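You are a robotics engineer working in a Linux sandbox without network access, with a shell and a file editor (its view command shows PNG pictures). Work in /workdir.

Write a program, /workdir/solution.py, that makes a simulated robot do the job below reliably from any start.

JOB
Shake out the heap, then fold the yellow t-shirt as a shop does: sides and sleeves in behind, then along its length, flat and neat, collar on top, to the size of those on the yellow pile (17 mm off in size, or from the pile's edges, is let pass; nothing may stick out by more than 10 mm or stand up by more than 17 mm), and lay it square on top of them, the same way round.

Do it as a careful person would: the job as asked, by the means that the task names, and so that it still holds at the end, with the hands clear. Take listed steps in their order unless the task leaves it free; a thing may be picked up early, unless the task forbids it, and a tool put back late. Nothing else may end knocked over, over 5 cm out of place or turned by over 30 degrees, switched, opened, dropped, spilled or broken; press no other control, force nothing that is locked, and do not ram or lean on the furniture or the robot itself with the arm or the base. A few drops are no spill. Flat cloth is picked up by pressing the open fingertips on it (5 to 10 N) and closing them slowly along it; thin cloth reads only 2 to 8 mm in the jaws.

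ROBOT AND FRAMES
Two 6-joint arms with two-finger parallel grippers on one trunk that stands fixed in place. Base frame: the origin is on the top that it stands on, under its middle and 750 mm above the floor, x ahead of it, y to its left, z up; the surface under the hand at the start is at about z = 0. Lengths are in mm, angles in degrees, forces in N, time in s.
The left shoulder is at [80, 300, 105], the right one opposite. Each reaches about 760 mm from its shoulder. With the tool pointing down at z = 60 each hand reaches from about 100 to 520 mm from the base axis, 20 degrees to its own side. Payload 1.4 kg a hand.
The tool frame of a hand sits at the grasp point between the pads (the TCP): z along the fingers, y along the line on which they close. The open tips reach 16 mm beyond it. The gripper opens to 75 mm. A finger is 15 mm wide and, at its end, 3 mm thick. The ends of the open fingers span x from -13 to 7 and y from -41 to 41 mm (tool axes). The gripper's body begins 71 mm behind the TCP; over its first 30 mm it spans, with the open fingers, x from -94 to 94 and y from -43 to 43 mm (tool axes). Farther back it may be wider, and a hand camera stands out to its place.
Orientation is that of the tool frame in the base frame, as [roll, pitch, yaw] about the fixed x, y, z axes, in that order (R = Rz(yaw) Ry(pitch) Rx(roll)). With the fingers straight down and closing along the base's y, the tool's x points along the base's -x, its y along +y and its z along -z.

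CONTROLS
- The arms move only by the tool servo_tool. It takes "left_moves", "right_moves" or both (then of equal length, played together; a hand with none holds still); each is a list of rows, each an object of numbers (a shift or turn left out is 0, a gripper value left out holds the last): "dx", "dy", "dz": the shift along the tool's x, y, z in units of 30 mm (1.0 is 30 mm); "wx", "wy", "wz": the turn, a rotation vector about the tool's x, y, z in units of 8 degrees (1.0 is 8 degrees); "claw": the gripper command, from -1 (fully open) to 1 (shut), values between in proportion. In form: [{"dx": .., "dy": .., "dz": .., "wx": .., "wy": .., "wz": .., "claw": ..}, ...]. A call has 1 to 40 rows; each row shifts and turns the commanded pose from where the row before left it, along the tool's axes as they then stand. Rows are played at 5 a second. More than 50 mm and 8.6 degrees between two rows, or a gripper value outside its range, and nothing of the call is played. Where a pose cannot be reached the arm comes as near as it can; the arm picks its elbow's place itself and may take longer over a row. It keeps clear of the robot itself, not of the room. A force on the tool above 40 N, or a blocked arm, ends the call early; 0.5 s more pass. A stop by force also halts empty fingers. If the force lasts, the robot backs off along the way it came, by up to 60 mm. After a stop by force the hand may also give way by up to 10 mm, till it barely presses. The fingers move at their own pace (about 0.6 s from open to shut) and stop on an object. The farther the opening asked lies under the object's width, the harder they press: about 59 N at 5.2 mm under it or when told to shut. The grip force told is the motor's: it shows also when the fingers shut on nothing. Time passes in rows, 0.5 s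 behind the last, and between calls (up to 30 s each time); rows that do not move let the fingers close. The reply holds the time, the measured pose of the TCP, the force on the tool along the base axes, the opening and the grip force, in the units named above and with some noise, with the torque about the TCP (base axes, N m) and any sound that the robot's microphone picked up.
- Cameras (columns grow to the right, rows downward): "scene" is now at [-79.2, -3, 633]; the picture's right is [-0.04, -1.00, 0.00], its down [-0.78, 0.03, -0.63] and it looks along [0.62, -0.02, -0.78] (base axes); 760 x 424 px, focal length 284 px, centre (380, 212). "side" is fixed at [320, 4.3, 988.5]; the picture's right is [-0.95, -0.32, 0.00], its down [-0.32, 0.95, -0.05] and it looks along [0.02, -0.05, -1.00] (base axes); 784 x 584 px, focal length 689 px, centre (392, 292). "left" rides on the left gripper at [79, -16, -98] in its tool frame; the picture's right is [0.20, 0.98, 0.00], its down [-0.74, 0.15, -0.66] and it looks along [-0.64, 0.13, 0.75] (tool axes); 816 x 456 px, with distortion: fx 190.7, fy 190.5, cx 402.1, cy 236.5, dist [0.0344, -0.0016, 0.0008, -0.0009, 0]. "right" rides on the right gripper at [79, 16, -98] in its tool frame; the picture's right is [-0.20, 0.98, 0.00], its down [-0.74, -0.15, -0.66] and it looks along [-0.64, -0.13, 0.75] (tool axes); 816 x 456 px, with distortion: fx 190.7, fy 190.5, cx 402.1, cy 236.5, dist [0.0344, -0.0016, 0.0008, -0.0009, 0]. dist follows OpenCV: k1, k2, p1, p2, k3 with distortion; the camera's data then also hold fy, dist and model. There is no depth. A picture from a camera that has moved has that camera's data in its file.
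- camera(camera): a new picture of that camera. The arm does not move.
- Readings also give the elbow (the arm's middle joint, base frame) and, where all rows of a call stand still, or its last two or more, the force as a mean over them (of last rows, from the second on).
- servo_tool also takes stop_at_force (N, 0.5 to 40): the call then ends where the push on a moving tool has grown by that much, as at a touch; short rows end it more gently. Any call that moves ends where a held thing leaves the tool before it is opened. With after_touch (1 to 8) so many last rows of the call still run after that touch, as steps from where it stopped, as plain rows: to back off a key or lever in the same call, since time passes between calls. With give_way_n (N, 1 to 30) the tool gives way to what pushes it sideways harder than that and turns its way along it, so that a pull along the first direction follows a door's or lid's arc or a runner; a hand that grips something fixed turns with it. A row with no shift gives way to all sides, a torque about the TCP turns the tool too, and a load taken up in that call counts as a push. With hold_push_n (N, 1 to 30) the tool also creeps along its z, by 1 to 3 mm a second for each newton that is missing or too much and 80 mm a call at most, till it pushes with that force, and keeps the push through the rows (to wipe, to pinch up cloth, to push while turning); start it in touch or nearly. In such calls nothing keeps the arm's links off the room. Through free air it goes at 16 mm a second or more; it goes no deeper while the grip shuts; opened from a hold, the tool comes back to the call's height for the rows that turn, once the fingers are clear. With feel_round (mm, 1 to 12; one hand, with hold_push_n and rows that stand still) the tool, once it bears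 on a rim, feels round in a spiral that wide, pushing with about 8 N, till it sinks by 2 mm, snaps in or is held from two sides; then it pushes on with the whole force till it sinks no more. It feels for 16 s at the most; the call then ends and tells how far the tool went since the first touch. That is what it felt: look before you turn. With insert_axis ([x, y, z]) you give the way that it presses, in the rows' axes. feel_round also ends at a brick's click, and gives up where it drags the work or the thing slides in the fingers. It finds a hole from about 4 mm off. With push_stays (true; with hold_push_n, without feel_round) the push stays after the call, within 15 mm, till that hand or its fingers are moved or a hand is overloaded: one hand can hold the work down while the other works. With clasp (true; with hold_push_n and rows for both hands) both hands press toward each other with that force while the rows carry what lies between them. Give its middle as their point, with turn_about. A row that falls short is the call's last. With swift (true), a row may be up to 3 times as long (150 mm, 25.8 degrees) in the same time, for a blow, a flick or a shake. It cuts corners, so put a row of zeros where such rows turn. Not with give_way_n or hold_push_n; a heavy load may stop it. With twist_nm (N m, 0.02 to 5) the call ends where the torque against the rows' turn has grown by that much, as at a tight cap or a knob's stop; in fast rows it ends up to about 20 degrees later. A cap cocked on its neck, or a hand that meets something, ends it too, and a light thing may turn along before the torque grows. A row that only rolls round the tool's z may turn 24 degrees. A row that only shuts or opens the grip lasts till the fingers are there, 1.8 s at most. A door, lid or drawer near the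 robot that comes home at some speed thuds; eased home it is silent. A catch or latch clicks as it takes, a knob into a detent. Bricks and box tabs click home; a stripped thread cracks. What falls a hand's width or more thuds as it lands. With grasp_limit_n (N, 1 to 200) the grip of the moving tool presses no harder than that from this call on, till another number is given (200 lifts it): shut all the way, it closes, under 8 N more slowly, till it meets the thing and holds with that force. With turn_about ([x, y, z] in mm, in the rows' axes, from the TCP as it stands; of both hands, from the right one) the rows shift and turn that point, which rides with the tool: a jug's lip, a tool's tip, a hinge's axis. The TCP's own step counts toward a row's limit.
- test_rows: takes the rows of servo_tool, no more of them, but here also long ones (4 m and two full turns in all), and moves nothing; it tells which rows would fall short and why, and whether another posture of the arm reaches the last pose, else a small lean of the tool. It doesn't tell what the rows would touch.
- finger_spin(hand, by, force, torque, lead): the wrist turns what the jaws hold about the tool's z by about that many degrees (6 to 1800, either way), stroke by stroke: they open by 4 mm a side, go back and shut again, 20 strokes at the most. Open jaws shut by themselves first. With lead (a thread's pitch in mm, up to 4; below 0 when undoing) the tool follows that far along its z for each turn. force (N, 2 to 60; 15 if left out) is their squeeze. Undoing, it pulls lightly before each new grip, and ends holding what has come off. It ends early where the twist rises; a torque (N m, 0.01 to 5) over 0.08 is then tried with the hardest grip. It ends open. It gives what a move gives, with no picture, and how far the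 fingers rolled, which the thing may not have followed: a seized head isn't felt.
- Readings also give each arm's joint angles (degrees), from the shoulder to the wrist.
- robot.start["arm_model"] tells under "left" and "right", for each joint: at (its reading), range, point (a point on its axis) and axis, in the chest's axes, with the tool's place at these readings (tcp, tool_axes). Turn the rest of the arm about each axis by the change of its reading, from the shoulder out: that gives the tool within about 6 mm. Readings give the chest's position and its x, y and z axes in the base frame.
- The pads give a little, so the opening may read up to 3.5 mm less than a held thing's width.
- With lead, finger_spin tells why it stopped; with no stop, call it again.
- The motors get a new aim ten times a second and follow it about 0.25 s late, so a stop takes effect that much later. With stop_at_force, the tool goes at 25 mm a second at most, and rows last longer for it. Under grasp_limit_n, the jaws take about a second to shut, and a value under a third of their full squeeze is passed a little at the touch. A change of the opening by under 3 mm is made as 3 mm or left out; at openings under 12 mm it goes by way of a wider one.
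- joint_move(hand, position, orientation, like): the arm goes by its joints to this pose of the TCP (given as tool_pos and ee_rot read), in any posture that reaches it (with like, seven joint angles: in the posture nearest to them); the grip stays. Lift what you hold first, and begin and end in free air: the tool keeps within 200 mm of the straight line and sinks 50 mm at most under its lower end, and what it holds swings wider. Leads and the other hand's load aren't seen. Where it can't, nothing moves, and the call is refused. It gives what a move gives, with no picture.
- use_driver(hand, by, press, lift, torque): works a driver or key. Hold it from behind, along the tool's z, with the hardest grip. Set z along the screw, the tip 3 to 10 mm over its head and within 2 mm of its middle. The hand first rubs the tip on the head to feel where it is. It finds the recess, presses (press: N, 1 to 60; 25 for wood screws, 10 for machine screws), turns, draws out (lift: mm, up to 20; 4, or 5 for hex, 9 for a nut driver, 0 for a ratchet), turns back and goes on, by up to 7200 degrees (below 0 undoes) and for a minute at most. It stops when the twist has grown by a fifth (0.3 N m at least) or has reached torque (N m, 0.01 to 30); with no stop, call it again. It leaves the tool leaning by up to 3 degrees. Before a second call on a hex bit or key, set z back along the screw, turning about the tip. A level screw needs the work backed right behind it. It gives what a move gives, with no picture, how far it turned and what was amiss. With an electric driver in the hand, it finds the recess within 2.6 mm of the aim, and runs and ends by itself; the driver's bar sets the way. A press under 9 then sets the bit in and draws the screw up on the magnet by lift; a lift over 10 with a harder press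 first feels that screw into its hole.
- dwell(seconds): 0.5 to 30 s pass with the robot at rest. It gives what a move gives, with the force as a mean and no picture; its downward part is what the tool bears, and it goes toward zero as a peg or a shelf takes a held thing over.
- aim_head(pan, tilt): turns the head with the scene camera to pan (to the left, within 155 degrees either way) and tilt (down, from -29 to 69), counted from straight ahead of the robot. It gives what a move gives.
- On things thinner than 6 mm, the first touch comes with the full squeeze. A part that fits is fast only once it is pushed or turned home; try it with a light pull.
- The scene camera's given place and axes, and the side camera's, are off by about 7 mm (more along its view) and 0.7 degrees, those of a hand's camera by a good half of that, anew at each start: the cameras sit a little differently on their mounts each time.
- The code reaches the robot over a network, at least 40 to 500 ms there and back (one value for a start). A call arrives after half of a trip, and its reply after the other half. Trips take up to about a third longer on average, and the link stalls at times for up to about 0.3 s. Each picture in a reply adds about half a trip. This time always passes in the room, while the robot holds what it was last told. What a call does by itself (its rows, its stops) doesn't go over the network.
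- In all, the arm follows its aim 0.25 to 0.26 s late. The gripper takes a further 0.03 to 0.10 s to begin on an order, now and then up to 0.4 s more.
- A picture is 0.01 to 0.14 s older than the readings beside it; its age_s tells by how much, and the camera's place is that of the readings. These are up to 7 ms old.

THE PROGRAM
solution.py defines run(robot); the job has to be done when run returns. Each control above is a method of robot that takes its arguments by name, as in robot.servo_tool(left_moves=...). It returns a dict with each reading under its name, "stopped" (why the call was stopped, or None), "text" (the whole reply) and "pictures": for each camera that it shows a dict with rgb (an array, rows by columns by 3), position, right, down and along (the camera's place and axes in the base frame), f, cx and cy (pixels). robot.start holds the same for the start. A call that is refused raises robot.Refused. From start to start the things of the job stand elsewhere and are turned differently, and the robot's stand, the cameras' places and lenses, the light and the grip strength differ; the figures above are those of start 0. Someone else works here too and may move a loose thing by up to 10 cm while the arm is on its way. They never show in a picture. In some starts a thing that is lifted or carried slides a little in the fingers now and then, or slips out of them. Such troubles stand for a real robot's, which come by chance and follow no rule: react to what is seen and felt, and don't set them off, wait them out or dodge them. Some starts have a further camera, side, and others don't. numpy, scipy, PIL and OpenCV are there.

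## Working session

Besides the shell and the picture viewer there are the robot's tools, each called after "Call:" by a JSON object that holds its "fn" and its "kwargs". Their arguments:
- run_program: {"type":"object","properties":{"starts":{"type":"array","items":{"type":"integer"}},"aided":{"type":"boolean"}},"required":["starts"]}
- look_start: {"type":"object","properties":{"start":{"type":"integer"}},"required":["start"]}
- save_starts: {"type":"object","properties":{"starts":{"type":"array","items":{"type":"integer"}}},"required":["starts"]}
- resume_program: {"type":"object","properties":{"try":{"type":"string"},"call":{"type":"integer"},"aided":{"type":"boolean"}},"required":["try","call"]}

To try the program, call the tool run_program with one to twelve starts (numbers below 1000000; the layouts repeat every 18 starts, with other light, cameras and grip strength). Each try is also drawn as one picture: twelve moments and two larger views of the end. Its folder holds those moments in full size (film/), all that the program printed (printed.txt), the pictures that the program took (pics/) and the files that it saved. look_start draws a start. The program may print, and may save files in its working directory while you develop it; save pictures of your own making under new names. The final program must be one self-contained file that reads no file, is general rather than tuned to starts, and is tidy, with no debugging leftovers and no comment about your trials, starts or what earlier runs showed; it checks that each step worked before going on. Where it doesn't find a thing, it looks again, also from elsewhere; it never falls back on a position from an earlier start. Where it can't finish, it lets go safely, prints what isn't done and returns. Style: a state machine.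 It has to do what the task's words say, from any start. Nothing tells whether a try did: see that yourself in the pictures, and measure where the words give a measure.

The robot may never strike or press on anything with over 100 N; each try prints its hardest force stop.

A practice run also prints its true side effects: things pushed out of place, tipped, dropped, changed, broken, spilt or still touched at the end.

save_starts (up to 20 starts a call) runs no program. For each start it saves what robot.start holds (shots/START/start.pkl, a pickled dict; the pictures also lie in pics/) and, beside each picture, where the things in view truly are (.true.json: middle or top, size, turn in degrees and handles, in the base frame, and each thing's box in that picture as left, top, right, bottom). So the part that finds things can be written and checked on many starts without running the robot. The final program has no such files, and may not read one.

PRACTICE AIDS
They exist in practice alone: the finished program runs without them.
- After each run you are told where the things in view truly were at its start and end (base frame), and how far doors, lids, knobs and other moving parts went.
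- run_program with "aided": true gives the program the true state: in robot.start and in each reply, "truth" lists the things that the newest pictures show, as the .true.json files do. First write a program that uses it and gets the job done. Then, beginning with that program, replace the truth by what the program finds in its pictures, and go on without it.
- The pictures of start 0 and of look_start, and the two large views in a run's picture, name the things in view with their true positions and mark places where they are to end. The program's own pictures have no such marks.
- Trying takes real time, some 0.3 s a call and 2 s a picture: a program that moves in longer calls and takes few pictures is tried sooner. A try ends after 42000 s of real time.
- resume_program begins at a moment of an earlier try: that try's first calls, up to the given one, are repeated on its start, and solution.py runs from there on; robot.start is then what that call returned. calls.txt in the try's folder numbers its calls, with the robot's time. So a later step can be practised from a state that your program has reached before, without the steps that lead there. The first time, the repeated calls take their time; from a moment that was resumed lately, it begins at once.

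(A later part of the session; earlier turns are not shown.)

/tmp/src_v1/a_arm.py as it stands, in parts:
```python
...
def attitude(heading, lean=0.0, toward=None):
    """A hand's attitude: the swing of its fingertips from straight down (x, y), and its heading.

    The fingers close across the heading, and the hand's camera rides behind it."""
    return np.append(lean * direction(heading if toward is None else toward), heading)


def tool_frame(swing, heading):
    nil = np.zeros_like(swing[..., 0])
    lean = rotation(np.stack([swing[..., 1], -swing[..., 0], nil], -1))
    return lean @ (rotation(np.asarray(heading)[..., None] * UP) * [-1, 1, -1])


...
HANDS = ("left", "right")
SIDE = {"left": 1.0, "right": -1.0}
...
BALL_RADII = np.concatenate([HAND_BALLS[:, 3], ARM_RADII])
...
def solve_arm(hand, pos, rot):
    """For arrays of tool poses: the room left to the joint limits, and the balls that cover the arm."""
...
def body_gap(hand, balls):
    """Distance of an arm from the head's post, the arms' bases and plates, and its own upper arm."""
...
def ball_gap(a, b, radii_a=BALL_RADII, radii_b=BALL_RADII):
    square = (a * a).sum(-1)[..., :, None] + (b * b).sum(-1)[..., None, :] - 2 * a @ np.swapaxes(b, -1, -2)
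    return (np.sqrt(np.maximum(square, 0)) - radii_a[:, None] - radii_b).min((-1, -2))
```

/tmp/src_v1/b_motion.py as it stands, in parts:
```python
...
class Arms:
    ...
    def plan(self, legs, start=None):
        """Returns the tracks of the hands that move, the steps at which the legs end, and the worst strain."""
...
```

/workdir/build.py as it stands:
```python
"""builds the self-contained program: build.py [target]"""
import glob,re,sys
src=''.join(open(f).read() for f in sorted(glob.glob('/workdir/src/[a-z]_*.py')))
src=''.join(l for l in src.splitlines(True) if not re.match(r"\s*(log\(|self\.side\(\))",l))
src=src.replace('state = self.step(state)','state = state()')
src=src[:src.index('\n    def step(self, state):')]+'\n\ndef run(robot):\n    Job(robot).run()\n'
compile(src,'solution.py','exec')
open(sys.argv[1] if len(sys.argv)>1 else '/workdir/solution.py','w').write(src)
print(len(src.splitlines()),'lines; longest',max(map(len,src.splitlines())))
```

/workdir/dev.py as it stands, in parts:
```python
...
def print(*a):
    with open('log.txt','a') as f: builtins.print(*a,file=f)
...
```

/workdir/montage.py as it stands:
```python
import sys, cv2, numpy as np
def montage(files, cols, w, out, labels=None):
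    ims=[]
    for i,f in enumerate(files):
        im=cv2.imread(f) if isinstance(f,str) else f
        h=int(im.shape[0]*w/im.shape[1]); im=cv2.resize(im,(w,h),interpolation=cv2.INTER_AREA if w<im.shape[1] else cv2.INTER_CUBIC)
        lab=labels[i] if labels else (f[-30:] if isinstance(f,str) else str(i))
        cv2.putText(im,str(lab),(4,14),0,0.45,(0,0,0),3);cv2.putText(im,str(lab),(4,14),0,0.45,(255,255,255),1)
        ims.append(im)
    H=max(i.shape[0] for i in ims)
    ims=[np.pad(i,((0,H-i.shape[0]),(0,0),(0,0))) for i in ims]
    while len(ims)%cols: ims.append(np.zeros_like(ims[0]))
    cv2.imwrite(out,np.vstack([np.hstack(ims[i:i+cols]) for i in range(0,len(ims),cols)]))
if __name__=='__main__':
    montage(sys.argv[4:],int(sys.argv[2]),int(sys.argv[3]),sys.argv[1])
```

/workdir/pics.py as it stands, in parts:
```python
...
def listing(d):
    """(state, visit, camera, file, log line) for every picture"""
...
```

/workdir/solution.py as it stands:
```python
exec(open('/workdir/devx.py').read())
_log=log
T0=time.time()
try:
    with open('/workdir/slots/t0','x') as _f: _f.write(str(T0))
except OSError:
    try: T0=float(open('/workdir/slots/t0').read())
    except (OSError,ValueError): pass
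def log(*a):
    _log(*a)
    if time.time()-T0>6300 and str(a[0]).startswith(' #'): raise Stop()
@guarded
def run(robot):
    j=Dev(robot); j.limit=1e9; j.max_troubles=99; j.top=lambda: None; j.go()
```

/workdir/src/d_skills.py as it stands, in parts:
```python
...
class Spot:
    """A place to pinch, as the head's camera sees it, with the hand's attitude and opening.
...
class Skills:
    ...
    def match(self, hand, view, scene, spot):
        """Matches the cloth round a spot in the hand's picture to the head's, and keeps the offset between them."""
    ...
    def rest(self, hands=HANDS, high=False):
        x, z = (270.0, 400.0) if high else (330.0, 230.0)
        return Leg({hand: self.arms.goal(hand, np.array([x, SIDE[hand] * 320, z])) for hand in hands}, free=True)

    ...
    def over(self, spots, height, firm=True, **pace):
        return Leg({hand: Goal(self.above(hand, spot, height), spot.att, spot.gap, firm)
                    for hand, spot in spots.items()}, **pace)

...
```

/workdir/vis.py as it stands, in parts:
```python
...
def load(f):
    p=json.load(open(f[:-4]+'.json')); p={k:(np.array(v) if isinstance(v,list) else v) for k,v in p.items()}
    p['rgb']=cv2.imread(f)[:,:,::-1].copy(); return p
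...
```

```bash
cd /workdir && python build.py >/dev/null; for s in 319 322; do echo "== $s"; awk '/^= fold_length/{p=1} /^= (park_tray|flatten)/{if(p)exit} p' runs/075_start$s/log.txt | cut -c1-215 | sed 's/\[[0-9]*s t=[0-9.]*\]//' | grep -v camera | head -48; done
```

```text
== 319
= fold_length t=213.5 #89
=   strip [426, 81, 1] [120, 4] [[77, -79], [82, -81], [81, -85], [80, -89]]
=   crowding [1.0, 1.4, 0.8]
 #92     | l16 [113,47,56] e[-217,-273,-174] a[26,2,4] F[4,-2,2] g38.4/0 | r16 [142,-63,53] e[-188,257,-177] a[26,-2,-4] F[0,0,1] g38.4/0
    match left [127, 64] offset [0, -2] level 4 moved 20
    match right [133, -56] offset [-4, 6] level -2 moved 18
 #95     | l6 [130,52,30] e[16,5,-27] a[-16,-41,-99] F[-1,2,6] g38.2/0 | r6 [133,-39,24] e[-7,25,-25] a[-18,40,101] F[0,0,7] g38.2/0
    match left [127, 64] offset [2, 4] level 8 moved 6
    match right [133, -56] offset [-3, 0] level 2 moved 6
 #96     | l1 [125,62,41] e[-2,0,24] a[-16,-41,-99] F[0,2,-2] g38.4/0 | r1 [127,-51,35] e[-2,-1,25] a[-18,40,101] F[1,2,-2] g38.4/0
 #97     | l5 [130,62,29] e[3,0,-13] a[-16,-41,-99] F[-1,1,5] g38.2/0 | r5 [134,-49,24] e[5,1,-12] a[-18,40,101] F[0,-1,3] g38.2/0
 #98     | l4 [130,68,26] e[1,-1,5] a[-16,-41,-99] F[1,-1,2] g0.0/37 | r4 [131,-54,23] e[1,2,8] a[-18,40,101] F[0,0,1] g2.3/23
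=   retry the fingers hold too little
 #99     | l3 [126,77,84] e[-1,2,64] a[-16,-41,-99] F[-2,3,-3] g30.0/0 | r3 [126,-65,80] e[0,-2,65] a[-18,40,101] F[-2,-2,-2] g30.4/0
 #100     | l14 [329,319,230] e[201,244,145] a[-19,-31,-99] F[-3,-1,-4] g30.0/0 | r14 [331,-319,230] e[205,-256,150] a[-19,35,101] F[2,-1,1] g30.4/0
=   strip [430, 82, 1] [117, 5] [[76, -76], [83, -83], [83, -85], [80, -91]]
=   crowding [1.1, 1.0, 0.8]
 #102     | l17 [123,64,60] e[-207,-256,-170] a[26,2,4] F[2,-2,2] g39.1/0 | r17 [132,-56,55] e[-198,264,-175] a[26,-2,-4] F[-2,-2,-2] g36.3/0
    match left [123, 65] offset [3, 4] level 7 moved 5
    match right [133, -55] offset [-3, -2] level 3 moved 3
 #105     | l5 [127,62,30] e[4,-3,-30] a[-16,-37,-99] F[-1,0,6] g38.9/0 | r5 [133,-49,24] e[0,5,-31] a[-17,37,101] F[2,0,5] g36.3/0
    match left [123, 65] offset [3, 4] level 8 moved 0
    match right [133, -55] offset [-3, -2] level 2 moved 0
 #106     | l4 [127,68,27] e[2,-1,6] a[-16,-37,-99] F[0,-1,3] g0.0/42 | r4 [131,-54,23] e[2,2,8] a[-17,37,101] F[2,1,2] g2.3/55
=   retry the fingers hold too little
 #107     | l3 [122,78,84] e[-2,0,63] a[-16,-37,-99] F[2,0,-3] g30.0/0 | r3 [126,-63,80] e[-1,0,65] a[-17,37,101] F[0,0,-3] g30.4/0
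 #108     | l14 [327,319,229] e[203,241,143] a[-18,-28,-99] F[-1,0,-3] g30.0/0 | r14 [330,-318,229] e[203,-255,149] a[-17,37,101] F[-2,1,-3] g30.4/0
=   strip [430, 82, 1] [110, 7] [[77, -79], [85, -83], [84, -83], [81, -88]]
=   crowding [1.2, 1.2, 0.7]
 #110     | l17 [116,66,60] e[-214,-254,-170] a[26,2,4] F[1,-2,2] g39.1/0 | r17 [126,-53,55] e[-204,267,-175] a[26,-2,-4] F[-3,-2,0] g36.3/0
    match left [116, 68] offset [3, 4] level 8 moved 5
    match right [126, -52] offset [-3, -2] level 2 moved 3
 #113     | l5 [120,65,29] e[4,-3,-30] a[-17,-32,-99] F[-2,2,4] g38.9/0 | r5 [126,-46,24] e[1,6,-30] a[-17,37,101] F[-1,-2,5] g36.3/0
    match left [116, 68] offset [3, 3] level 7 moved 2
    match right [126, -52] offset [-3, -2] level 2 moved 0
 #114     | l4 [120,71,26] e[1,-1,6] a[-16,-37,-99] F[0,0,2] g0.0/22 | r4 [124,-51,22] e[2,2,8] a[-17,37,101] F[1,1,2] g2.3/55
=   retry the fingers hold too little
 #115     | l3 [119,80,84] e[0,1,63] a[-16,-37,-99] F[0,2,-2] g30.0/0 | r3 [120,-62,78] e[0,0,63] a[-17,37,101] F[-1,-2,-2] g30.4/0
 #116     | l14 [329,319,230] e[210,240,144] a[-19,-28,-99] F[-2,-1,-2] g30.0/0 | r14 [330,-319,229] e[211,-257,149] a[-17,37,101] F[-3,0,-4] g30.4/0
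= TROUBLE Trouble the fingers hold too little | line ['take', 'check_grip']
 #117     | l3 [330,320,294] e[0,0,64] a[26,2,4] F[-2,-1,-3] g30.0/0 | r3 [331,-320,295] e[1,0,65] a[26,-2,-4] F[-3,0,-5] g30.4/0
 #118     | l2 [329,319,231] e[-1,-1,-64] a[34,2,4] F[2,1,4] g30.0/0 | r2 [330,-320,233] e[0,0,-62] a[34,-2,-4] F[2,0,4] g30.4/0
== 322
= fold_length t=228.9 #114
=   strip [434, 84, 2] [116, 14] [[76, -79], [85, -85], [88, -84], [87, -81]]
=   crowding [1.0, 1.2, 0.8]
 #117     | l17 [126,61,55] e[-204,-259,-175] a[26,2,4] F[0,-2,1] g36.8/0 | r17 [149,-50,52] e[-181,270,-178] a[26,-2,-4] F[-3,-2,-1] g36.6/0
    match left [119, 74] offset [16, -12] level 2 moved 12
    match right [130, -45] offset [-3, -6] level -1 moved 21
 #120     | l6 [140,54,25] e[17,-7,-28] a[-16,-40,-98] F[1,-1,6] g36.8/0 | r6 [134,-38,26] e[-15,13,-24] a[-18,39,102] F[0,-2,6] g36.4/0
    match left [119, 74] offset [16, -10] level 3 moved 2
    match right [130, -45] offset [0, -14] level 5 moved 8
 #121     | l1 [133,63,35] e[-2,0,20] a[-16,-40,-98] F[0,0,-2] g36.8/0 | r1 [125,-54,36] e[-2,-3,26] a[-18,39,102] F[1,-1,-1] g36.6/0
 #122     | l5 [138,56,25] e[3,-6,-12] a[-16,-40,-98] F[0,0,6] g36.8/0 | r5 [135,-50,27] e[8,2,-11] a[-18,39,102] F[0,-1,5] g36.4/0
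 #123     | l4 [136,63,24] e[1,-1,7] a[-16,-40,-98] F[1,0,2] g1.3/51 | r4 [132,-55,27] e[2,3,11] a[-18,39,102] F[0,2,3] g2.2/54
=   retry the fingers hold too little
 #124     | l3 [132,71,82] e[-1,0,65] a[-16,-40,-98] F[0,0,-1] g30.3/0 | r3 [125,-70,81] e[0,-2,64] a[-18,39,102] F[-1,0,1] g30.1/0
 #125     | l14 [329,320,232] e[196,249,150] a[-17,-35,-98] F[0,0,0] g30.3/0 | r14 [331,-320,230] e[206,-252,148] a[-20,34,102] F[-3,1,-5] g30.1/0
=   strip [434, 83, 3] [113, 13] [[75, -75], [84, -85], [86, -85], [84, -83]]
=   crowding [1.2, 1.5, 0.9]
 #127     | l16 [117,72,58] e[-213,-248,-172] a[26,2,4] F[0,-1,0] g36.3/0 | r16 [131,-48,58] e[-199,272,-172] a[26,-2,-4] F[1,0,0] g39.1/0
    match left [117, 73] offset [16, -6] level 4 moved 18
    match right [130, -47] offset [0, -15] level 5 moved 15
 #130     | l6 [136,60,26] e[19,-13,-30] a[-16,-33,-97] F[1,1,4] g39.1/0 | r6 [134,-55,27] e[4,-8,-30] a[-18,36,103] F[0,-1,5] g39.1/0
    match left [117, 73] offset [16, -6] level 4 moved 0
    match right [130, -47] offset [0, -16] level 5 moved 2
 #131     | l4 [134,68,24] e[0,1,7] a[-15,-38,-97] F[-1,0,2] g1.8/54 | r4 [134,-57,27] e[4,4,9] a[-18,36,103] F[0,1,3] g2.7/54
=   retry the fingers hold too little
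 #132     | l3 [129,75,83] e[-3,1,65] a[-15,-38,-97] F[0,0,-2] g29.8/0 | r3 [126,-71,84] e[1,-2,67] a[-18,36,103] F[1,1,-1] g29.7/0
 #133     | l14 [328,320,230] e[196,246,148] a[-16,-33,-97] F[2,-1,3] g29.8/0 | r14 [328,-319,232] e[203,-250,150] a[-18,36,103] F[-3,0,-1] g29.7/0
=   strip [433, 83, 3] [108, 13] [[76, -75], [84, -84], [86, -85], [84, -85]]
=   crowding [1.0, 1.5, 0.9]
 #135     | l17 [115,74,58] e[-215,-246,-172] a[26,2,4] F[3,-2,1] g38.9/0 | r17 [126,-48,58] e[-204,272,-172] a[26,-2,-4] F[1,-2,1] g38.7/0
    match left [116, 73] offset [15, -6] level 4 moved 16
    match right [124, -47] offset [0, -15] level 5 moved 15
 #138     | l6 [133,60,26] e[17,-13,-30] a[-16,-33,-97] F[0,1,6] g38.7/0 | r6 [129,-54,27] e[4,-8,-30] a[-18,36,103] F[0,-2,8] g38.5/0
    match left [116, 73] offset [16, -6] level 4 moved 2
    match right [124, -47] offset [0, -16] level 5 moved 2
 #139     | l4 [131,67,24] e[0,0,7] a[-15,-38,-97] F[0,-1,1] g1.2/54 | r4 [129,-57,26] e[4,4,9] a[-18,36,103] F[1,0,3] g2.7/54
 #140     | l16 [367,82,125] e[237,8,108] a[-15,-38,-97] F[-5,0,-3] g1.2/54 | r16 [354,-52,124] e[234,17,107] a[-18,36,103] F[-2,-2,-1] g2.7/54
=   corners [[363, 74], [359, -95]] across [63, -57]
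 #144     | l4 [441,76,76] e[73,-5,-48] a[-2,-33,-94] F[3,-2,1] g1.2/54 | r4 [428,-58,78] e[72,-8,-47] a[-2,36,100] F[-4,0,-1] g2.7/54
=   corners [[361, 77], [368, -93]] across [63, -57]
 #148     | l9 [500,78,122] e[55,5,47] a[2,-36,-94] F[-7,1,-3] g22.2/0 | r9 [492,-52,122] e[61,5,45] a[-2,36,100] F[-6,-2,-3] g21.8/0
 #149     | l2 [444,79,92] e[-56,0,-27] a[2,-36,-94] F[7,-2,2] g43.6/0 | r2 [417,-81,87] e[-75,-29,-33] a[-2,36,100] F[5,2,1] g43.8/0
 #150     | l8 [446,78,25] e[4,-3,-64] a[2,-36,-94] F[-1,0,4] g43.8/0 | r8 [417,-79,26] e[2,4,-64] a[-2,36,100] F[0,-1,7] g43.8/0
 #151     | l32 [328,321,230] e[-114,240,218] a[2,-36,-94] F[-2,-1,-3] g43.6/0 | r32 [332,-319,229] e[-84,-236,217] a[-2,36,100] F[0,0,-2] g43.8/0
```

```bash
cd /workdir && cat pics.py | head -50; python - <<'E'
import sys; sys.path.insert(0,'/workdir')
from pics import *
ims=[];lab=[]
for s in (319,322):
    L=[e for e in listing(f'runs/075_start{s}') if e[0]=='fold_length' and e[2]!='side'][:6]
    for e in L: ims.append(cv2.resize(cv2.imread(e[3]),(816,456))); lab.append(f"{s} {e[3].split('/')[-1]}")
montage(ims,3,640,'v/a.png',lab)
E
```

```text
"""pictures of a run by state: usage pics.py RUN STATE CAMERA which(last/first/all) [starts] [max]"""
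import sys,glob,re,cv2,numpy as np
from montage import montage
from vis import load,top
def listing(d):
    """(state, visit, camera, file, log line) for every picture"""
    txt=open(d+'/log.txt').read()
    files={c:sorted(glob.glob(d+f'/pics/*_{c}.png')) for c in ('scene','side','left','right')}
    files={c:f[max(len(f)-txt.count('] camera '+c),0):] for c,f in files.items()}
    out=[]; state=None; visit=0
    for l in open(d+'/log.txt'):
        m=re.match(r'= (\w+) t=',l)
        if m: state=m[1]; visit+=1
        m=re.search(r'\] camera (\w+)',l)
        if m and files[m[1]]: out.append((state,visit,m[1],files[m[1]].pop(0),l))
    return out
def dirs(run): return sorted(glob.glob(f'runs/{run}_*'),key=lambda s:int(s.split('start')[-1].split('_')[0]))
```

View /workdir/v/a.png

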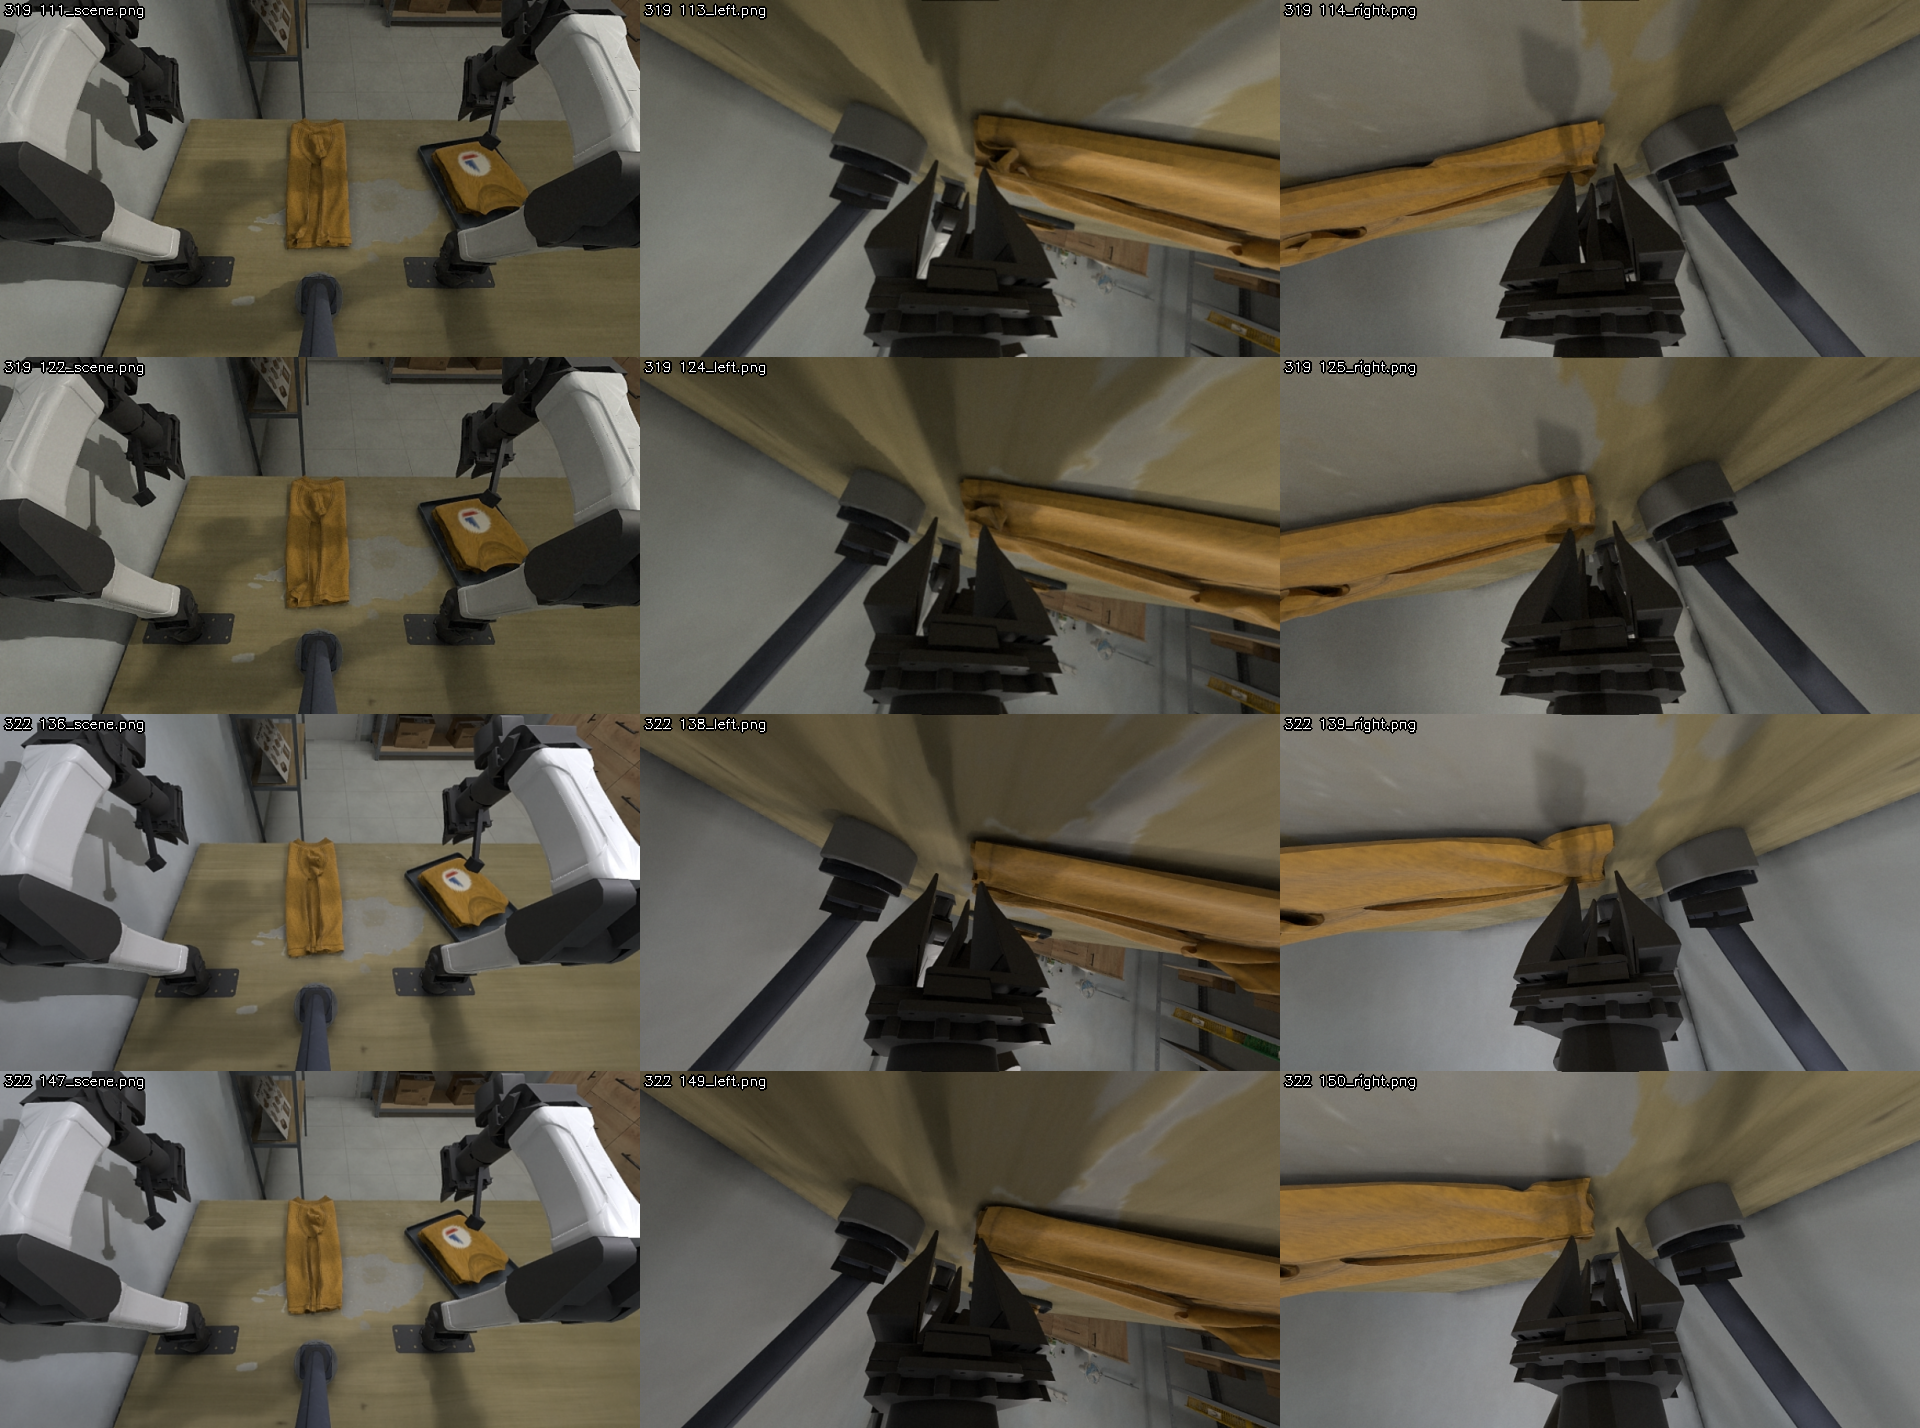

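```bash
cd /workdir && python - <<'E'
import glob,re
for f in sorted(glob.glob('runs/06[5-9]*/log.txt')+glob.glob('runs/07*/log.txt')):
    st=None; cur=None
    for l in open(f):
        if l.startswith('= ') and not l.startswith('=  '): st=l.split()[1]
        if st!='fold_length': continue
        m=re.match(r'=   strip (\[.*?\]) (\[.*?\])',l)
        if m: cur=[f[5:8],f[14:17],m[1],m[2]]
        m=re.match(r'=   crowding (.*)',l)
        if m and cur: cur.append(m[1])
        if cur and '>>' in l: cur.append('>>'+l[6:70])
        g=re.findall(r'[lr]\d+ (\[.*?\]) e\[.*?\] a(\[.*?\]) F\[.*?\] g([\d.]+)/(\d+)',l)
        if cur and len(g)==2 and float(g[0][2])<14:
            print(*cur,g[0][0],g[0][1],g[1][1],'->',g[0][2],g[1][2]); cur=None
E
sed -n 1,200p src/a_arm.py | grep -n "def body_gap" -A22
```

```text
065 198 [440, 85, 2] [127, -16] [123,46,22] [-10,-36,-106] [-12,40,110] -> 2.7 2.9
065 199 [418, 90, 8] [127, -4] [128,60,20] [-8,-24,-100] [-15,31,116] -> 2.6 2.2
065 199 [414, 90, 9] [126, -6] [127,59,20] [-8,-25,-99] [-16,31,117] -> 2.2 3.3
065 199 [412, 91, 9] [125, -7] [130,60,20] [-8,-25,-99] [-16,31,117] -> 2.9 3.3
065 200 [408, 87, 3] [120, -10] [140,59,15] [-10,-36,-105] [-13,35,111] -> 2.9 2.6
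065 201 [432, 87, 6] [130, -11] [132,44,18] [-8,-37,-102] [-14,39,114] -> 3.5 3.5
065 202 [434, 85, 4] [129, -2] [143,61,19] [-9,-36,-104] [-12,39,112] -> 2.5 2.9
065 203 [400, 84, -1] [123, 9] [126,51,30] [-13,-36,-109] [-10,41,107] -> 2.7 3.1
065 210 [445, 88, 4] [132, 13] [126,59,26] [-9,-37,-104] [-14,35,112] -> 2.0 2.3
065 210 [444, 88, 4] [129, 12] [130,59,26] [-9,-36,-104] [-14,35,112] -> 3.1 2.0
065 210 [441, 87, 3] [127, 12] [133,59,26] [-10,-36,-105] [-14,35,111] -> 3.1 1.6
065 212 [432, 93, 20] [130, -108] [144,-25,10] [1,-31,-88] [-19,24,128] -> 5.2 2.3
065 213 [399, 87, -4] [115, 21] [135,60,24] [-16,-38,-112] [-10,40,104] -> 3.1 2.2
065 213 [398, 88, -4] [115, 20] [139,61,24] [-14,-34,-112] [-9,36,104] -> 3.8 2.6
067 216 [447, 85, 2] [127, -11] [141,48,21] [-4,-34,-106] [-6,34,110] -> 3.1 3.1
067 216 [441, 83, 2] [136, -14] [152,44,20] [-5,-36,-106] [-7,36,110] -> 3.4 3.1
067 217 [399, 83, 2] [127, 4] [146,48,19] [-4,-36,-106] [-7,36,110] -> 3.6 3.2
067 217 [398, 84, 1] [126, 16] [145,60,19] [-5,-36,-107] [-6,36,109] -> 3.4 3.1
067 220 [423, 82, 4] [121, -2] [133,44,19] [-3,-36,-104] [-7,40,112] -> 7.0 3.0
067 223 [409, 88, 0] [123, 9] [130,43,30] [-5,-32,-108] [-5,32,108] -> 2.9 4.0
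067 223 [406, 91, -2] [137, 17] [148,48,30] [-6,-33,-110] [-4,34,106] -> 3.3 4.6
067 224 [437, 85, -5] [127, 2] [143,63,26] [-12,-33,-113] [-3,39,103] -> 3.4 2.9
067 224 [428, 86, -3] [122, -5] [137,56,25] [-9,-31,-111] [-4,36,105] -> 2.9 4.9
067 226 [433, 84, 7] [124, -22] [133,43,23] [-2,-38,-101] [-9,41,115] -> 5.3 3.4
067 229 [420, 80, -4] [113, 13] [129,51,28] [-10,-32,-112] [-4,38,104] -> 2.5 4.5
067 232 [433, 81, 8] [116, -1] [121,39,24] [-3,-35,-100] [-11,43,116] -> 3.0 2.8
067 233 [404, 89, 6] [132, -17] [148,47,15] [-2,-35,-102] [-7,39,114] -> 2.0 3.4
067 233 [404, 90, 4] [130, -12] [153,48,14] [-3,-36,-104] [-6,40,112] -> 4.0 3.4
068 232 [435, 82, 8] [116, -2] [1.3, 2.0, 1.4] [124,38,24] [-2,-31,-100] [-9,39,116] -> 3.2 3.7
069 234 [438, 81, -1] [122, 3] [0.1] [126,37,21] [-6,-36,-109] [-4,41,107] -> 1.9 2.9
069 234 [432, 82, -3] [121, 4] [0.5] [132,43,21] [-9,-41,-111] [-6,42,105] -> 2.8 3.6
069 239 [397, 79, -3] [123, 18] [0.6] [134,55,29] [-8,-39,-111] [-5,40,105] -> 5.5 4.3
069 241 [393, 82, -5] [120, 14] [0.9, 1.0, 0.5] [135,66,28] [-21,-40,-105] [-15,38,95] -> 1.8 0.0
069 241 [398, 82, -5] [116, 13] [1.0, 1.2, 0.8] [138,67,28] [-20,-35,-105] [-14,33,95] -> 1.8 1.8
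069 241 [404, 82, -3] [112, 9] [1.0, 1.2, 0.8] [129,62,29] [-19,-36,-103] [-14,38,97] -> 1.4 2.2
069 242 [433, 84, 3] [105, -9] [0.7] [122,40,26] [-6,-33,-105] [-8,37,111] -> 3.8 3.8
069 244 [427, 72, 8] [140, -6] [0.3] [146,39,23] [-1,-39,-100] [-12,37,116] -> 3.2 2.9
069 245 [442, 75, 6] [119, -23] [0.7, 1.0, 0.8] [146,43,8] [-2,-36,-102] [-10,35,114] -> 3.3 3.0
069 248 [434, 85, 19] [138, -125] [0.9, 0.9, 0.3] [146,-36,9] [-4,-37,-81] [-26,27,119] -> 2.4 2.0
069 248 [434, 85, 19] [134, -128] [1.5, 1.5, 0.9] [143,-43,9] [-4,-38,-81] [-27,27,119] -> 2.8 2.9
069 249 [401, 81, 0] [134, -5] [0.3] [147,44,24] [-7,-39,-108] [-5,44,108] -> 3.1 3.1
072 253 [416, 93, -1] [139, -5] [0.3] [138,71,20] [-4,-30,-109] [-3,30,107] -> 3.6 3.0
072 256 [429, 83, 1] [131, -8] [0.0] [141,35,19] [-5,-36,-107] [-5,40,109] -> 4.0 3.3
072 257 [390, 88, -3] [131, 16] [0.1] [150,53,30] [-9,-39,-111] [-5,40,105] -> 3.4 2.8
072 259 [408, 89, 3] [123, 8] [0.6] [138,43,31] [-4,-36,-105] [-7,36,111] -> 5.5 4.4
072 263 [434, 84, 4] [122, -16] [0.3] [129,43,11] [-2,-34,-104] [-8,34,112] -> 2.7 4.2
072 265 [430, 84, -1] [132, 10] [0.7, 0.8, 0.6] [132,57,26] [-18,-41,-101] [-17,41,99] -> 3.4 2.0
072 265 [428, 84, -1] [129, 10] [0.7] [132,51,29] [-6,-35,-109] [-4,40,107] -> 5.2 5.0
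072 268 [412, 85, 5] [117, 2] [0.6] [132,42,24] [-2,-33,-103] [-8,32,113] -> 5.0 3.2
072 269 [412, 93, 3] [126, 3] [0.6] [138,54,14] [-4,-38,-105] [-8,37,111] -> 1.9 2.5
072 269 [409, 93, 4] [128, -1] [0.7] [137,52,14] [-3,-36,-104] [-8,35,112] -> 2.1 4.4
072 269 [407, 93, 4] [127, -1] [0.7, 1.1, 0.8] [136,50,14] [-3,-36,-104] [-8,35,112] -> 2.1 2.9
073 270 [423, 78, 1] [111, -10] [0.4] [126,26,21] [-5,-36,-107] [-5,40,109] -> 4.8 3.6
073 271 [406, 85, -1] [122, 5] [0.8, 1.0, 0.5] [125,69,21] [-17,-36,-101] [-16,36,99] -> 3.2 2.5
073 272 [403, 81, 1] [109, -7] [0.6] [135,48,15] [-5,-36,-107] [-6,36,109] -> 3.0 3.6
073 275 [390, 80, -2] [125, 4] [0.3] [157,43,29] [-7,-36,-110] [-3,41,106] -> 3.2 4.0
073 277 [391, 86, 1] [138, 19] [1.2, 1.1, 0.6] [133,70,30] [-17,-42,-99] [-18,42,101] -> 2.7 1.9
073 277 [404, 87, 1] [130, 19] [1.0, 0.8, 0.1] [130,73,30] [-16,-36,-99] [-17,36,101] -> 2.1 2.1
073 277 [414, 87, 1] [124, 19] [1.1, 0.8, 0.2] [127,73,30] [-16,-35,-99] [-17,35,101] -> 2.3 2.1
073 278 [450, 84, -3] [131, 17] [0.7, 1.0, 0.8] [133,60,26] [-9,-33,-111] [-5,38,105] -> 3.0 2.8
073 283 [436, 81, 1] [118, 12] [1.0, 1.1, 0.6] [129,62,26] [-17,-41,-99] [-18,41,101] -> 2.2 1.9
073 283 [436, 83, 1] [114, 14] [1.1, 1.2, 0.8] [124,66,26] [-16,-37,-99] [-17,37,101] -> 2.2 2.6
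073 283 [436, 83, 1] [108, 14] [1.2, 1.3, 0.6] [120,64,27] [-16,-37,-99] [-17,37,101] -> 2.6 2.6
073 285 [414, 85, 4] [107, -10] [1.3, 1.3, 0.8] [121,47,25] [-15,-33,-96] [-18,40,104] -> 0.0 2.7
073 285 [421, 82, 5] [103, -10] [1.3, 1.7, 1.3] [116,47,24] [-14,-33,-95] [-18,40,105] -> 0.0 2.5
073 285 [428, 83, 4] [97, -8] [1.6, 1.5, 1.5] [106,45,25] [-5,-33,-96] [-9,36,104] -> 1.9 4.9
073 286 [431, 90, 4] [123, -8] [1.1, 1.1, 0.6] [130,55,24] [-14,-37,-96] [-19,35,104] -> 1.9 2.2
073 286 [428, 90, 5] [120, -14] [0.6] [129,47,24] [-1,-31,-103] [-7,31,113] -> 3.8 3.1
075 319 [426, 81, 1] [120, 4] [1.0, 1.4, 0.8] [130,68,26] [-16,-41,-99] [-18,40,101] -> 0.0 2.3
075 319 [430, 82, 1] [117, 5] [1.1, 1.0, 0.8] [127,68,27] [-16,-37,-99] [-17,37,101] -> 0.0 2.3
075 319 [430, 82, 1] [110, 7] [1.2, 1.2, 0.7] [120,71,26] [-16,-37,-99] [-17,37,101] -> 0.0 2.3
075 322 [434, 84, 2] [116, 14] [1.0, 1.2, 0.8] [136,63,24] [-16,-40,-98] [-18,39,102] -> 1.3 2.2
075 322 [434, 83, 3] [113, 13] [1.2, 1.5, 0.9] [134,68,24] [-15,-38,-97] [-18,36,103] -> 1.8 2.7
075 322 [433, 83, 3] [108, 13] [1.0, 1.5, 0.9] [131,67,24] [-15,-38,-97] [-18,36,103] -> 1.2 2.7
125:def body_gap(hand, balls):
126-    """Distance of an arm from the head's post, the arms' bases and plates, and its own upper arm."""
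127-    n = len(HAND_BALLS)
128-    x, y, z = balls[..., 0], balls[..., 1], balls[..., 2]
129-    post = np.minimum(np.hypot(x + 0.3 * z, y) - 34, np.sqrt(x * x + y * y + np.maximum(z - 71, 0) ** 2) - 48)
130-    ahead, above = (x - 60) ** 2, np.maximum(z - 95, 0) ** 2
131-    plates = np.sqrt(ahead + np.maximum(abs(abs(y) - 300) - 87, 0) ** 2 + z * z) - 68
132-    other = np.sqrt(ahead + (y + 300 * SIDE[hand]) ** 2 + above) - 73
133-    own = np.sqrt(ahead + (y - 300 * SIDE[hand]) ** 2 + above) - 73
134-    gap = (np.minimum(post, other) - BALL_RADII).min(-1)
135-    gap = np.minimum(gap, (np.minimum(own, plates) - BALL_RADII)[..., :n + 3].min(-1))
136-    return np.minimum(gap, ball_gap(balls[..., :n, :], balls[..., -3:, :], BALL_RADII[:n], BALL_RADII[-3:]))
137-
138-
139-def ball_gap(a, b, radii_a=BALL_RADII, radii_b=BALL_RADII):
140-    square = (a * a).sum(-1)[..., :, None] + (b * b).sum(-1)[..., None, :] - 2 * a @ np.swapaxes(b, -1, -2)
141-    return (np.sqrt(np.maximum(square, 0)) - radii_a[:, None] - radii_b).min((-1, -2))
```

```bash
cd /workdir && awk '/^= fold_side t=286/{p=1} /^= fold_length/{if(p)exit} p' runs/075_start318/log.txt | cut -c1-215 | sed 's/\[[0-9]*s t=[0-9.]*\]//' | grep -v camera; python - <<'E'
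import sys; sys.path.insert(0,'/workdir')
from pics import *
ims=[];lab=[]
L=[e for e in listing(f'runs/075_start318') if e[0] in('fold_side','fold_length') and e[2]=='scene']
for e in L: ims.append(cv2.resize(cv2.imread(e[3])[90:350,200:560],(720,520))); lab.append(f"{e[3].split('/')[-1]}")
montage(ims,4,480,'v/b.png',lab)
E
```

```text
= fold_side t=286.3 #163
=   cuff [348, -205]
=   crowding [0.5]
 #165     | l14 [154,-154,56] e[-176,-474,-174] a[26,2,4] F[-3,7,-2] g30.9/0 | r14 [484,-199,56] e[154,121,-174] a[26,-2,-4] F[4,1,2] g28.2/0
    match right [483, -191] offset [-12, 6] level 4 moved 17
    match left [157, -146] offset [-9, -3] level 4 moved 6
 #168     | l7 [151,-151,25] e[-2,3,-29] a[-10,1,20] F[2,-2,9] g30.9/0 | r7 [478,-184,15] e[-3,15,-39] a[38,14,18] F[-2,0,3] g28.2/0
    match right [483, -191] offset [0, 10] level -5 moved 13
    match left [157, -146] offset [-10, -3] level 5 moved 2
 #169     | l1 [151,-150,42] e[3,-1,37] a[-10,1,20] F[-2,8,-1] g30.9/0 | r1 [471,-186,22] e[0,-1,16] a[38,14,18] F[0,0,-3] g28.2/0
 #170     | l6 [148,-151,26] e[0,-2,-12] a[-10,1,20] F[1,-1,6] g30.9/0 | r6 [496,-178,14] e[25,7,-13] a[38,14,18] F[-1,0,5] g28.2/0
 #171     | l4 [146,-150,25] e[0,-1,19] a[-10,1,20] F[2,0,7] g2.4/49 | r4 [489,-178,15] e[6,3,18] a[38,14,18] F[0,0,3] g0.0/1
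=   retry the fingers hold too little
 #172     | l3 [148,-148,70] e[3,0,64] a[-10,1,20] F[2,-5,0] g30.3/0 | r3 [471,-181,58] e[1,2,62] a[33,13,18] F[0,-1,-2] g29.9/0
 #173     | l12 [332,320,228] e[187,467,156] a[-10,-3,20] F[-3,-2,-3] g30.3/0 | r12 [332,-318,228] e[-138,-135,167] a[33,13,18] F[0,0,-2] g29.9/0
=   cuff [322, -223]
=   crowding [0.6]
 #175     | l18 [159,-151,58] e[-171,-471,-172] a[26,2,4] F[0,1,0] g30.3/0 | r18 [458,-209,45] e[128,111,-185] a[26,-2,-4] F[2,1,1] g29.9/0
    match right [457, -209] offset [3, 9] level -5 moved 9
    match left [157, -151] offset [-8, -3] level 5 moved 8
 #178     | l6 [151,-154,25] e[-6,-3,-31] a[14,1,-13] F[1,-4,7] g30.3/0 | r6 [474,-197,14] e[17,12,-29] a[39,11,13] F[-2,-1,6] g29.9/0
    match right [457, -209] offset [4, 9] level -5 moved 2
    match left [157, -151] offset [-9, -3] level 5 moved 2
 #179     | l4 [152,-155,24] e[2,-1,18] a[14,1,-13] F[0,3,5] g2.4/50 | r4 [466,-198,15] e[6,2,17] a[39,11,13] F[0,1,3] g2.7/50
 #180     | l18 [150,-34,30] e[2,120,24] a[14,1,-13] F[-1,3,0] g2.4/50 | r18 [460,21,29] e[13,224,31] a[39,11,13] F[-2,-1,1] g2.7/50
=   side -1.0 [11, 6, -73, -76, -73, -72, -71, -73, -85, -85, -86, -86, -87, -87, -87, -87, -87, -87, -87, -87]
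 #182     | l32 [149,-2,90] e[1,31,62] a[8,3,-5] F[-1,1,-2] g22.1/0 | r32 [460,55,94] e[1,31,66] a[54,6,-35] F[0,0,-1] g21.4/0
   >> left hand out of reach,approached as far as the arm can: row 7 (row 7: the arm would meet the other arm; short by 4.0 mm and 0.0 degrees)
 #183     | l25 [330,320,226] e[182,322,129] a[8,3,-5] F[-2,0,-1] g22.1/0 | r25 [332,-320,226] e[-127,-374,129] a[54,6,-53] F[0,1,0] g21.4/0
```

View /workdir/v/b.png

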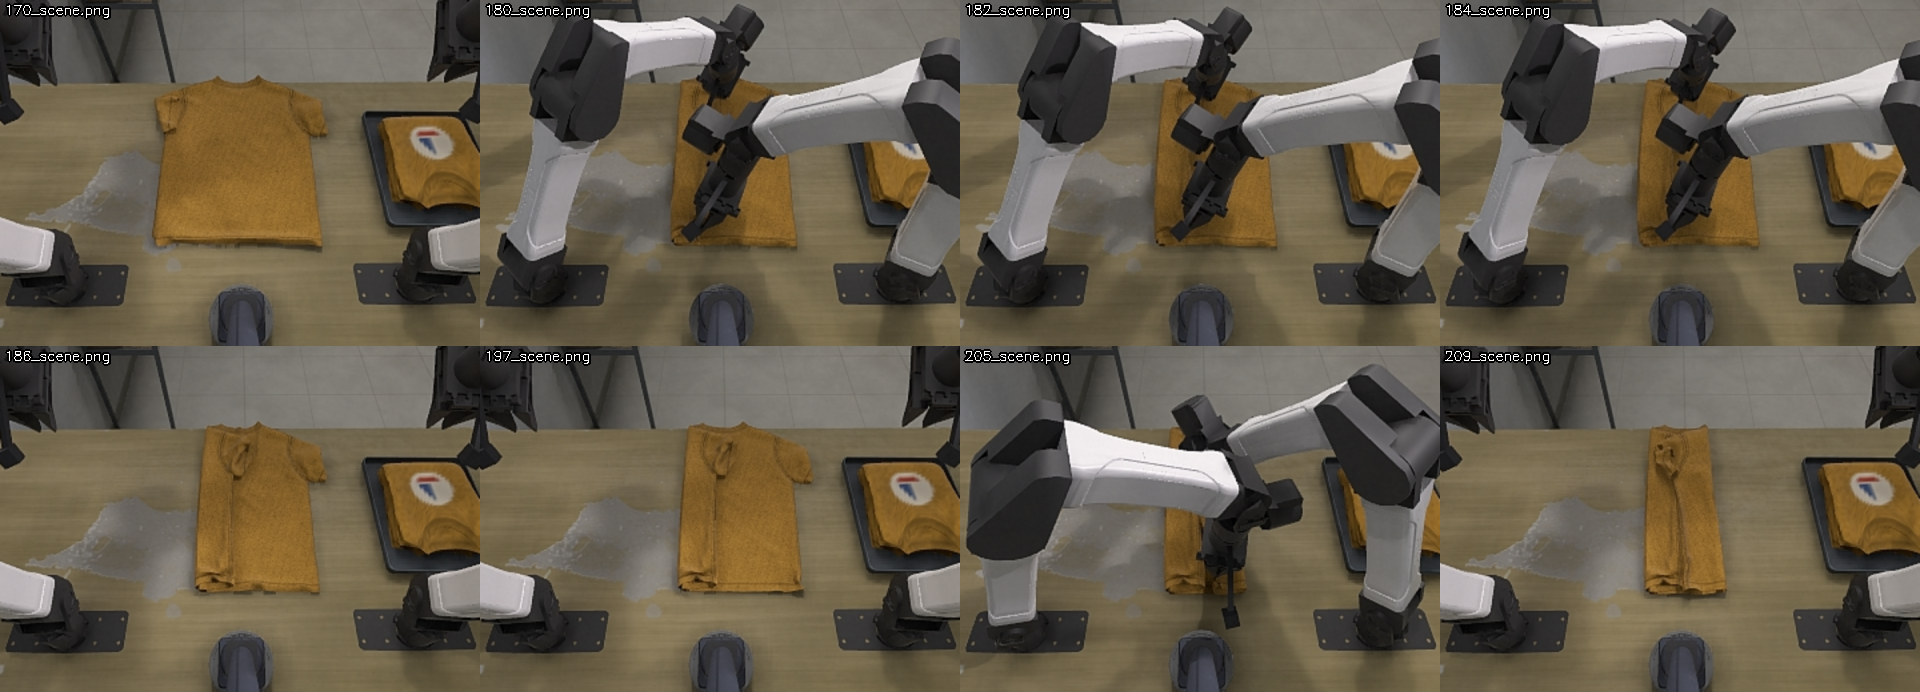

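```bash
cd /workdir && cat > /tmp/st.py <<'E'
import sys; sys.path.insert(0,'/workdir')
exec(open('/workdir/solution.py').read())
import pickle
class R:
    start=pickle.load(open(sorted(__import__('glob').glob('/workdir/shots/*/start.pkl'))[0],'rb'))
j=Job(R); a=j.arms
for h,g in j.rest().goals.items(): a.pos[h],a.att[h]=g.pos,g.att
cases={'319':((127,64),(133,-56),1,36),'319c':((119,72),(123,-54),1,36),'322':((135,62),(127,-51),2,36),'285':((118,47),(128,-74),4,36),'277':((133,70),(135,-50),1,38),'232':((122,39),(137,-70),8,38),'283':((125,66),(125,-54),1,36),'ok':((140,45),(140,-75),0,36)}
def why(spots):
    tr,ends,w=a.plan([j.over(spots,HOVER+45,False),j.over(spots,HOVER),j.over(spots,-22.)]); out=[]
    B={h:solve_arm(h,t[:,:3],tool_frame(t[:,3:5],t[:,5])) for h,t in tr.items()}
    for h in HANDS:
        sl,b=B[h]; k=ends[0]
        out.append(f"{h[0]} slack {sl[k:].min():.0f}@{tr[h][k+sl[k:].argmin(),2]:.0f} (way {sl[:k].min():.0f}) body {body_gap(h,b)[k:].min():.0f}@{tr[h][k+body_gap(h,b)[k:].argmin(),2]:.0f} floor {(b[k:,3:,2]-BALL_RADII[3:]).min():.0f}")
    return f"{w:.1f} "+' | '.join(out)+f" other {ball_gap(B['left'][1],B['right'][1]).min():.0f}"
def mk(c,twist,forward,dl=0):
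    l,r,hd,lean=c
    return {h:Spot(np.array(p,float),attitude(hd-twist*SIDE[h],lean+2+dl)+attitude(0.,forward,hd),38.,(4.,10.)) for h,p in zip(HANDS,(l,r))}
for n,c in cases.items(): print(n,why(mk(c,108,6)))
for twist in (92,100,108,116,124):
  for fw,dl in ((6,0),(2,0),(6,-6),(2,-6),(3,-11)):
    print(twist,fw,dl,[why(mk(c,twist,fw,dl))[:3] for c in cases.values()])
E
OMP_NUM_THREADS=1 python /tmp/st.py; grep -n "def attitude(" -A6 src/a_arm.py
```

```text
319 0.6 l slack 20@-1 (way 13) body 8@-1 floor 17 | r slack 22@-1 (way 13) body 20@-1 floor 17 other 15
319c 0.7 l slack 20@12 (way 13) body 5@12 floor 28 | r slack 21@-1 (way 13) body 11@-1 floor 17 other 13
322 0.4 l slack 20@-1 (way 13) body 13@-1 floor 17 | r slack 22@-1 (way 13) body 14@-1 floor 17 other 10
285 1.1 l slack 21@-1 (way 13) body -2@-1 floor 17 | r slack 19@-1 (way 12) body 19@-1 floor 17 other 16
277 0.3 l slack 18@-1 (way 13) body 12@-1 floor 12 | r slack 21@-1 (way 13) body 22@-1 floor 12 other 22
232 0.9 l slack 25@25 (way 14) body 2@-1 floor 24 | r slack 18@12 (way 12) body 34@12 floor 12 other 3
283 0.7 l slack 19@-1 (way 13) body 6@-1 floor 17 | r slack 21@-1 (way 13) body 13@-1 floor 17 other 15
ok 0.2 l slack 24@-1 (way 13) body 22@-1 floor 17 | r slack 19@-1 (way 13) body 21@-1 floor 17 other 15
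92 6 0 ['2.1', '2.0', '1.8', '1.7', '2.1', '2.1', '1.8', '1.5']
92 2 0 ['1.9', '1.8', '1.6', '2.1', '1.8', '2.0', '2.0', '1.3']
92 6 -6 ['1.5', '1.3', '1.3', '1.5', '1.6', '1.5', '1.6', '1.1']
92 2 -6 ['1.3', '1.8', '1.3', '1.4', '1.4', '1.4', '1.5', '0.9']
92 3 -11 ['1.4', '1.4', '1.5', '1.6', '1.0', '1.1', '1.7', '1.0']
100 6 0 ['1.2', '1.7', '1.0', '1.6', '1.1', '1.6', '1.3', '0.9']
100 2 0 ['1.0', '1.5', '0.8', '1.4', '0.9', '1.5', '1.1', '0.6']
100 6 -6 ['1.0', '1.2', '1.1', '1.1', '0.7', '1.1', '1.0', '0.6']
100 2 -6 ['1.1', '1.0', '0.9', '1.0', '0.8', '1.0', '1.1', '0.7']
100 3 -11 ['1.1', '1.0', '1.2', '1.0', '0.7', '1.5', '1.1', '1.1']
108 6 0 ['0.6', '0.7', '0.4', '1.1', '0.3', '0.9', '0.7', '0.2']
108 2 0 ['0.4', '0.8', '0.5', '0.7', '0.5', '0.9', '0.5', '0.2']
108 6 -6 ['0.7', '0.9', '0.9', '1.2', '0.4', '1.0', '0.7', '0.7']
108 2 -6 ['0.8', '0.6', '0.9', '0.8', '0.4', '1.0', '0.8', '0.8']
108 3 -11 ['1.6', '1.3', '1.5', '1.5', '1.3', '2.1', '1.6', '1.6']
116 6 0 ['0.7', '0.4', '0.5', '0.7', '0.3', '0.9', '0.7', '0.7']
116 2 0 ['0.7', '0.4', '0.9', '0.6', '0.4', '0.9', '0.7', '0.7']
116 6 -6 ['1.2', '0.9', '1.2', '1.2', '0.9', '1.4', '1.2', '1.2']
116 2 -6 ['1.2', '0.9', '1.3', '1.2', '0.9', '1.4', '1.2', '1.2']
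116 3 -11 ['1.9', '1.6', '1.4', '2.0', '1.7', '1.7', '1.9', '2.0']
124 6 0 ['0.6', '0.8', '0.8', '0.6', '0.8', '0.9', '0.6', '0.6']
124 2 0 ['0.6', '0.8', '0.8', '0.6', '0.8', '0.9', '0.7', '0.6']
124 6 -6 ['1.5', '1.2', '1.5', '1.5', '1.2', '1.7', '1.5', '1.5']
124 2 -6 ['1.5', '1.2', '1.5', '1.5', '1.2', '1.7', '1.5', '1.5']
124 3 -11 ['1.7', '2.0', '1.3', '1.8', '2.0', '1.4', '1.7', '1.7']
51:def attitude(heading, lean=0.0, toward=None):
52-    """A hand's attitude: the swing of its fingertips from straight down (x, y), and its heading.
53-
54-    The fingers close across the heading, and the hand's camera rides behind it."""
55-    return np.append(lean * direction(heading if toward is None else toward), heading)
56-
57-
```

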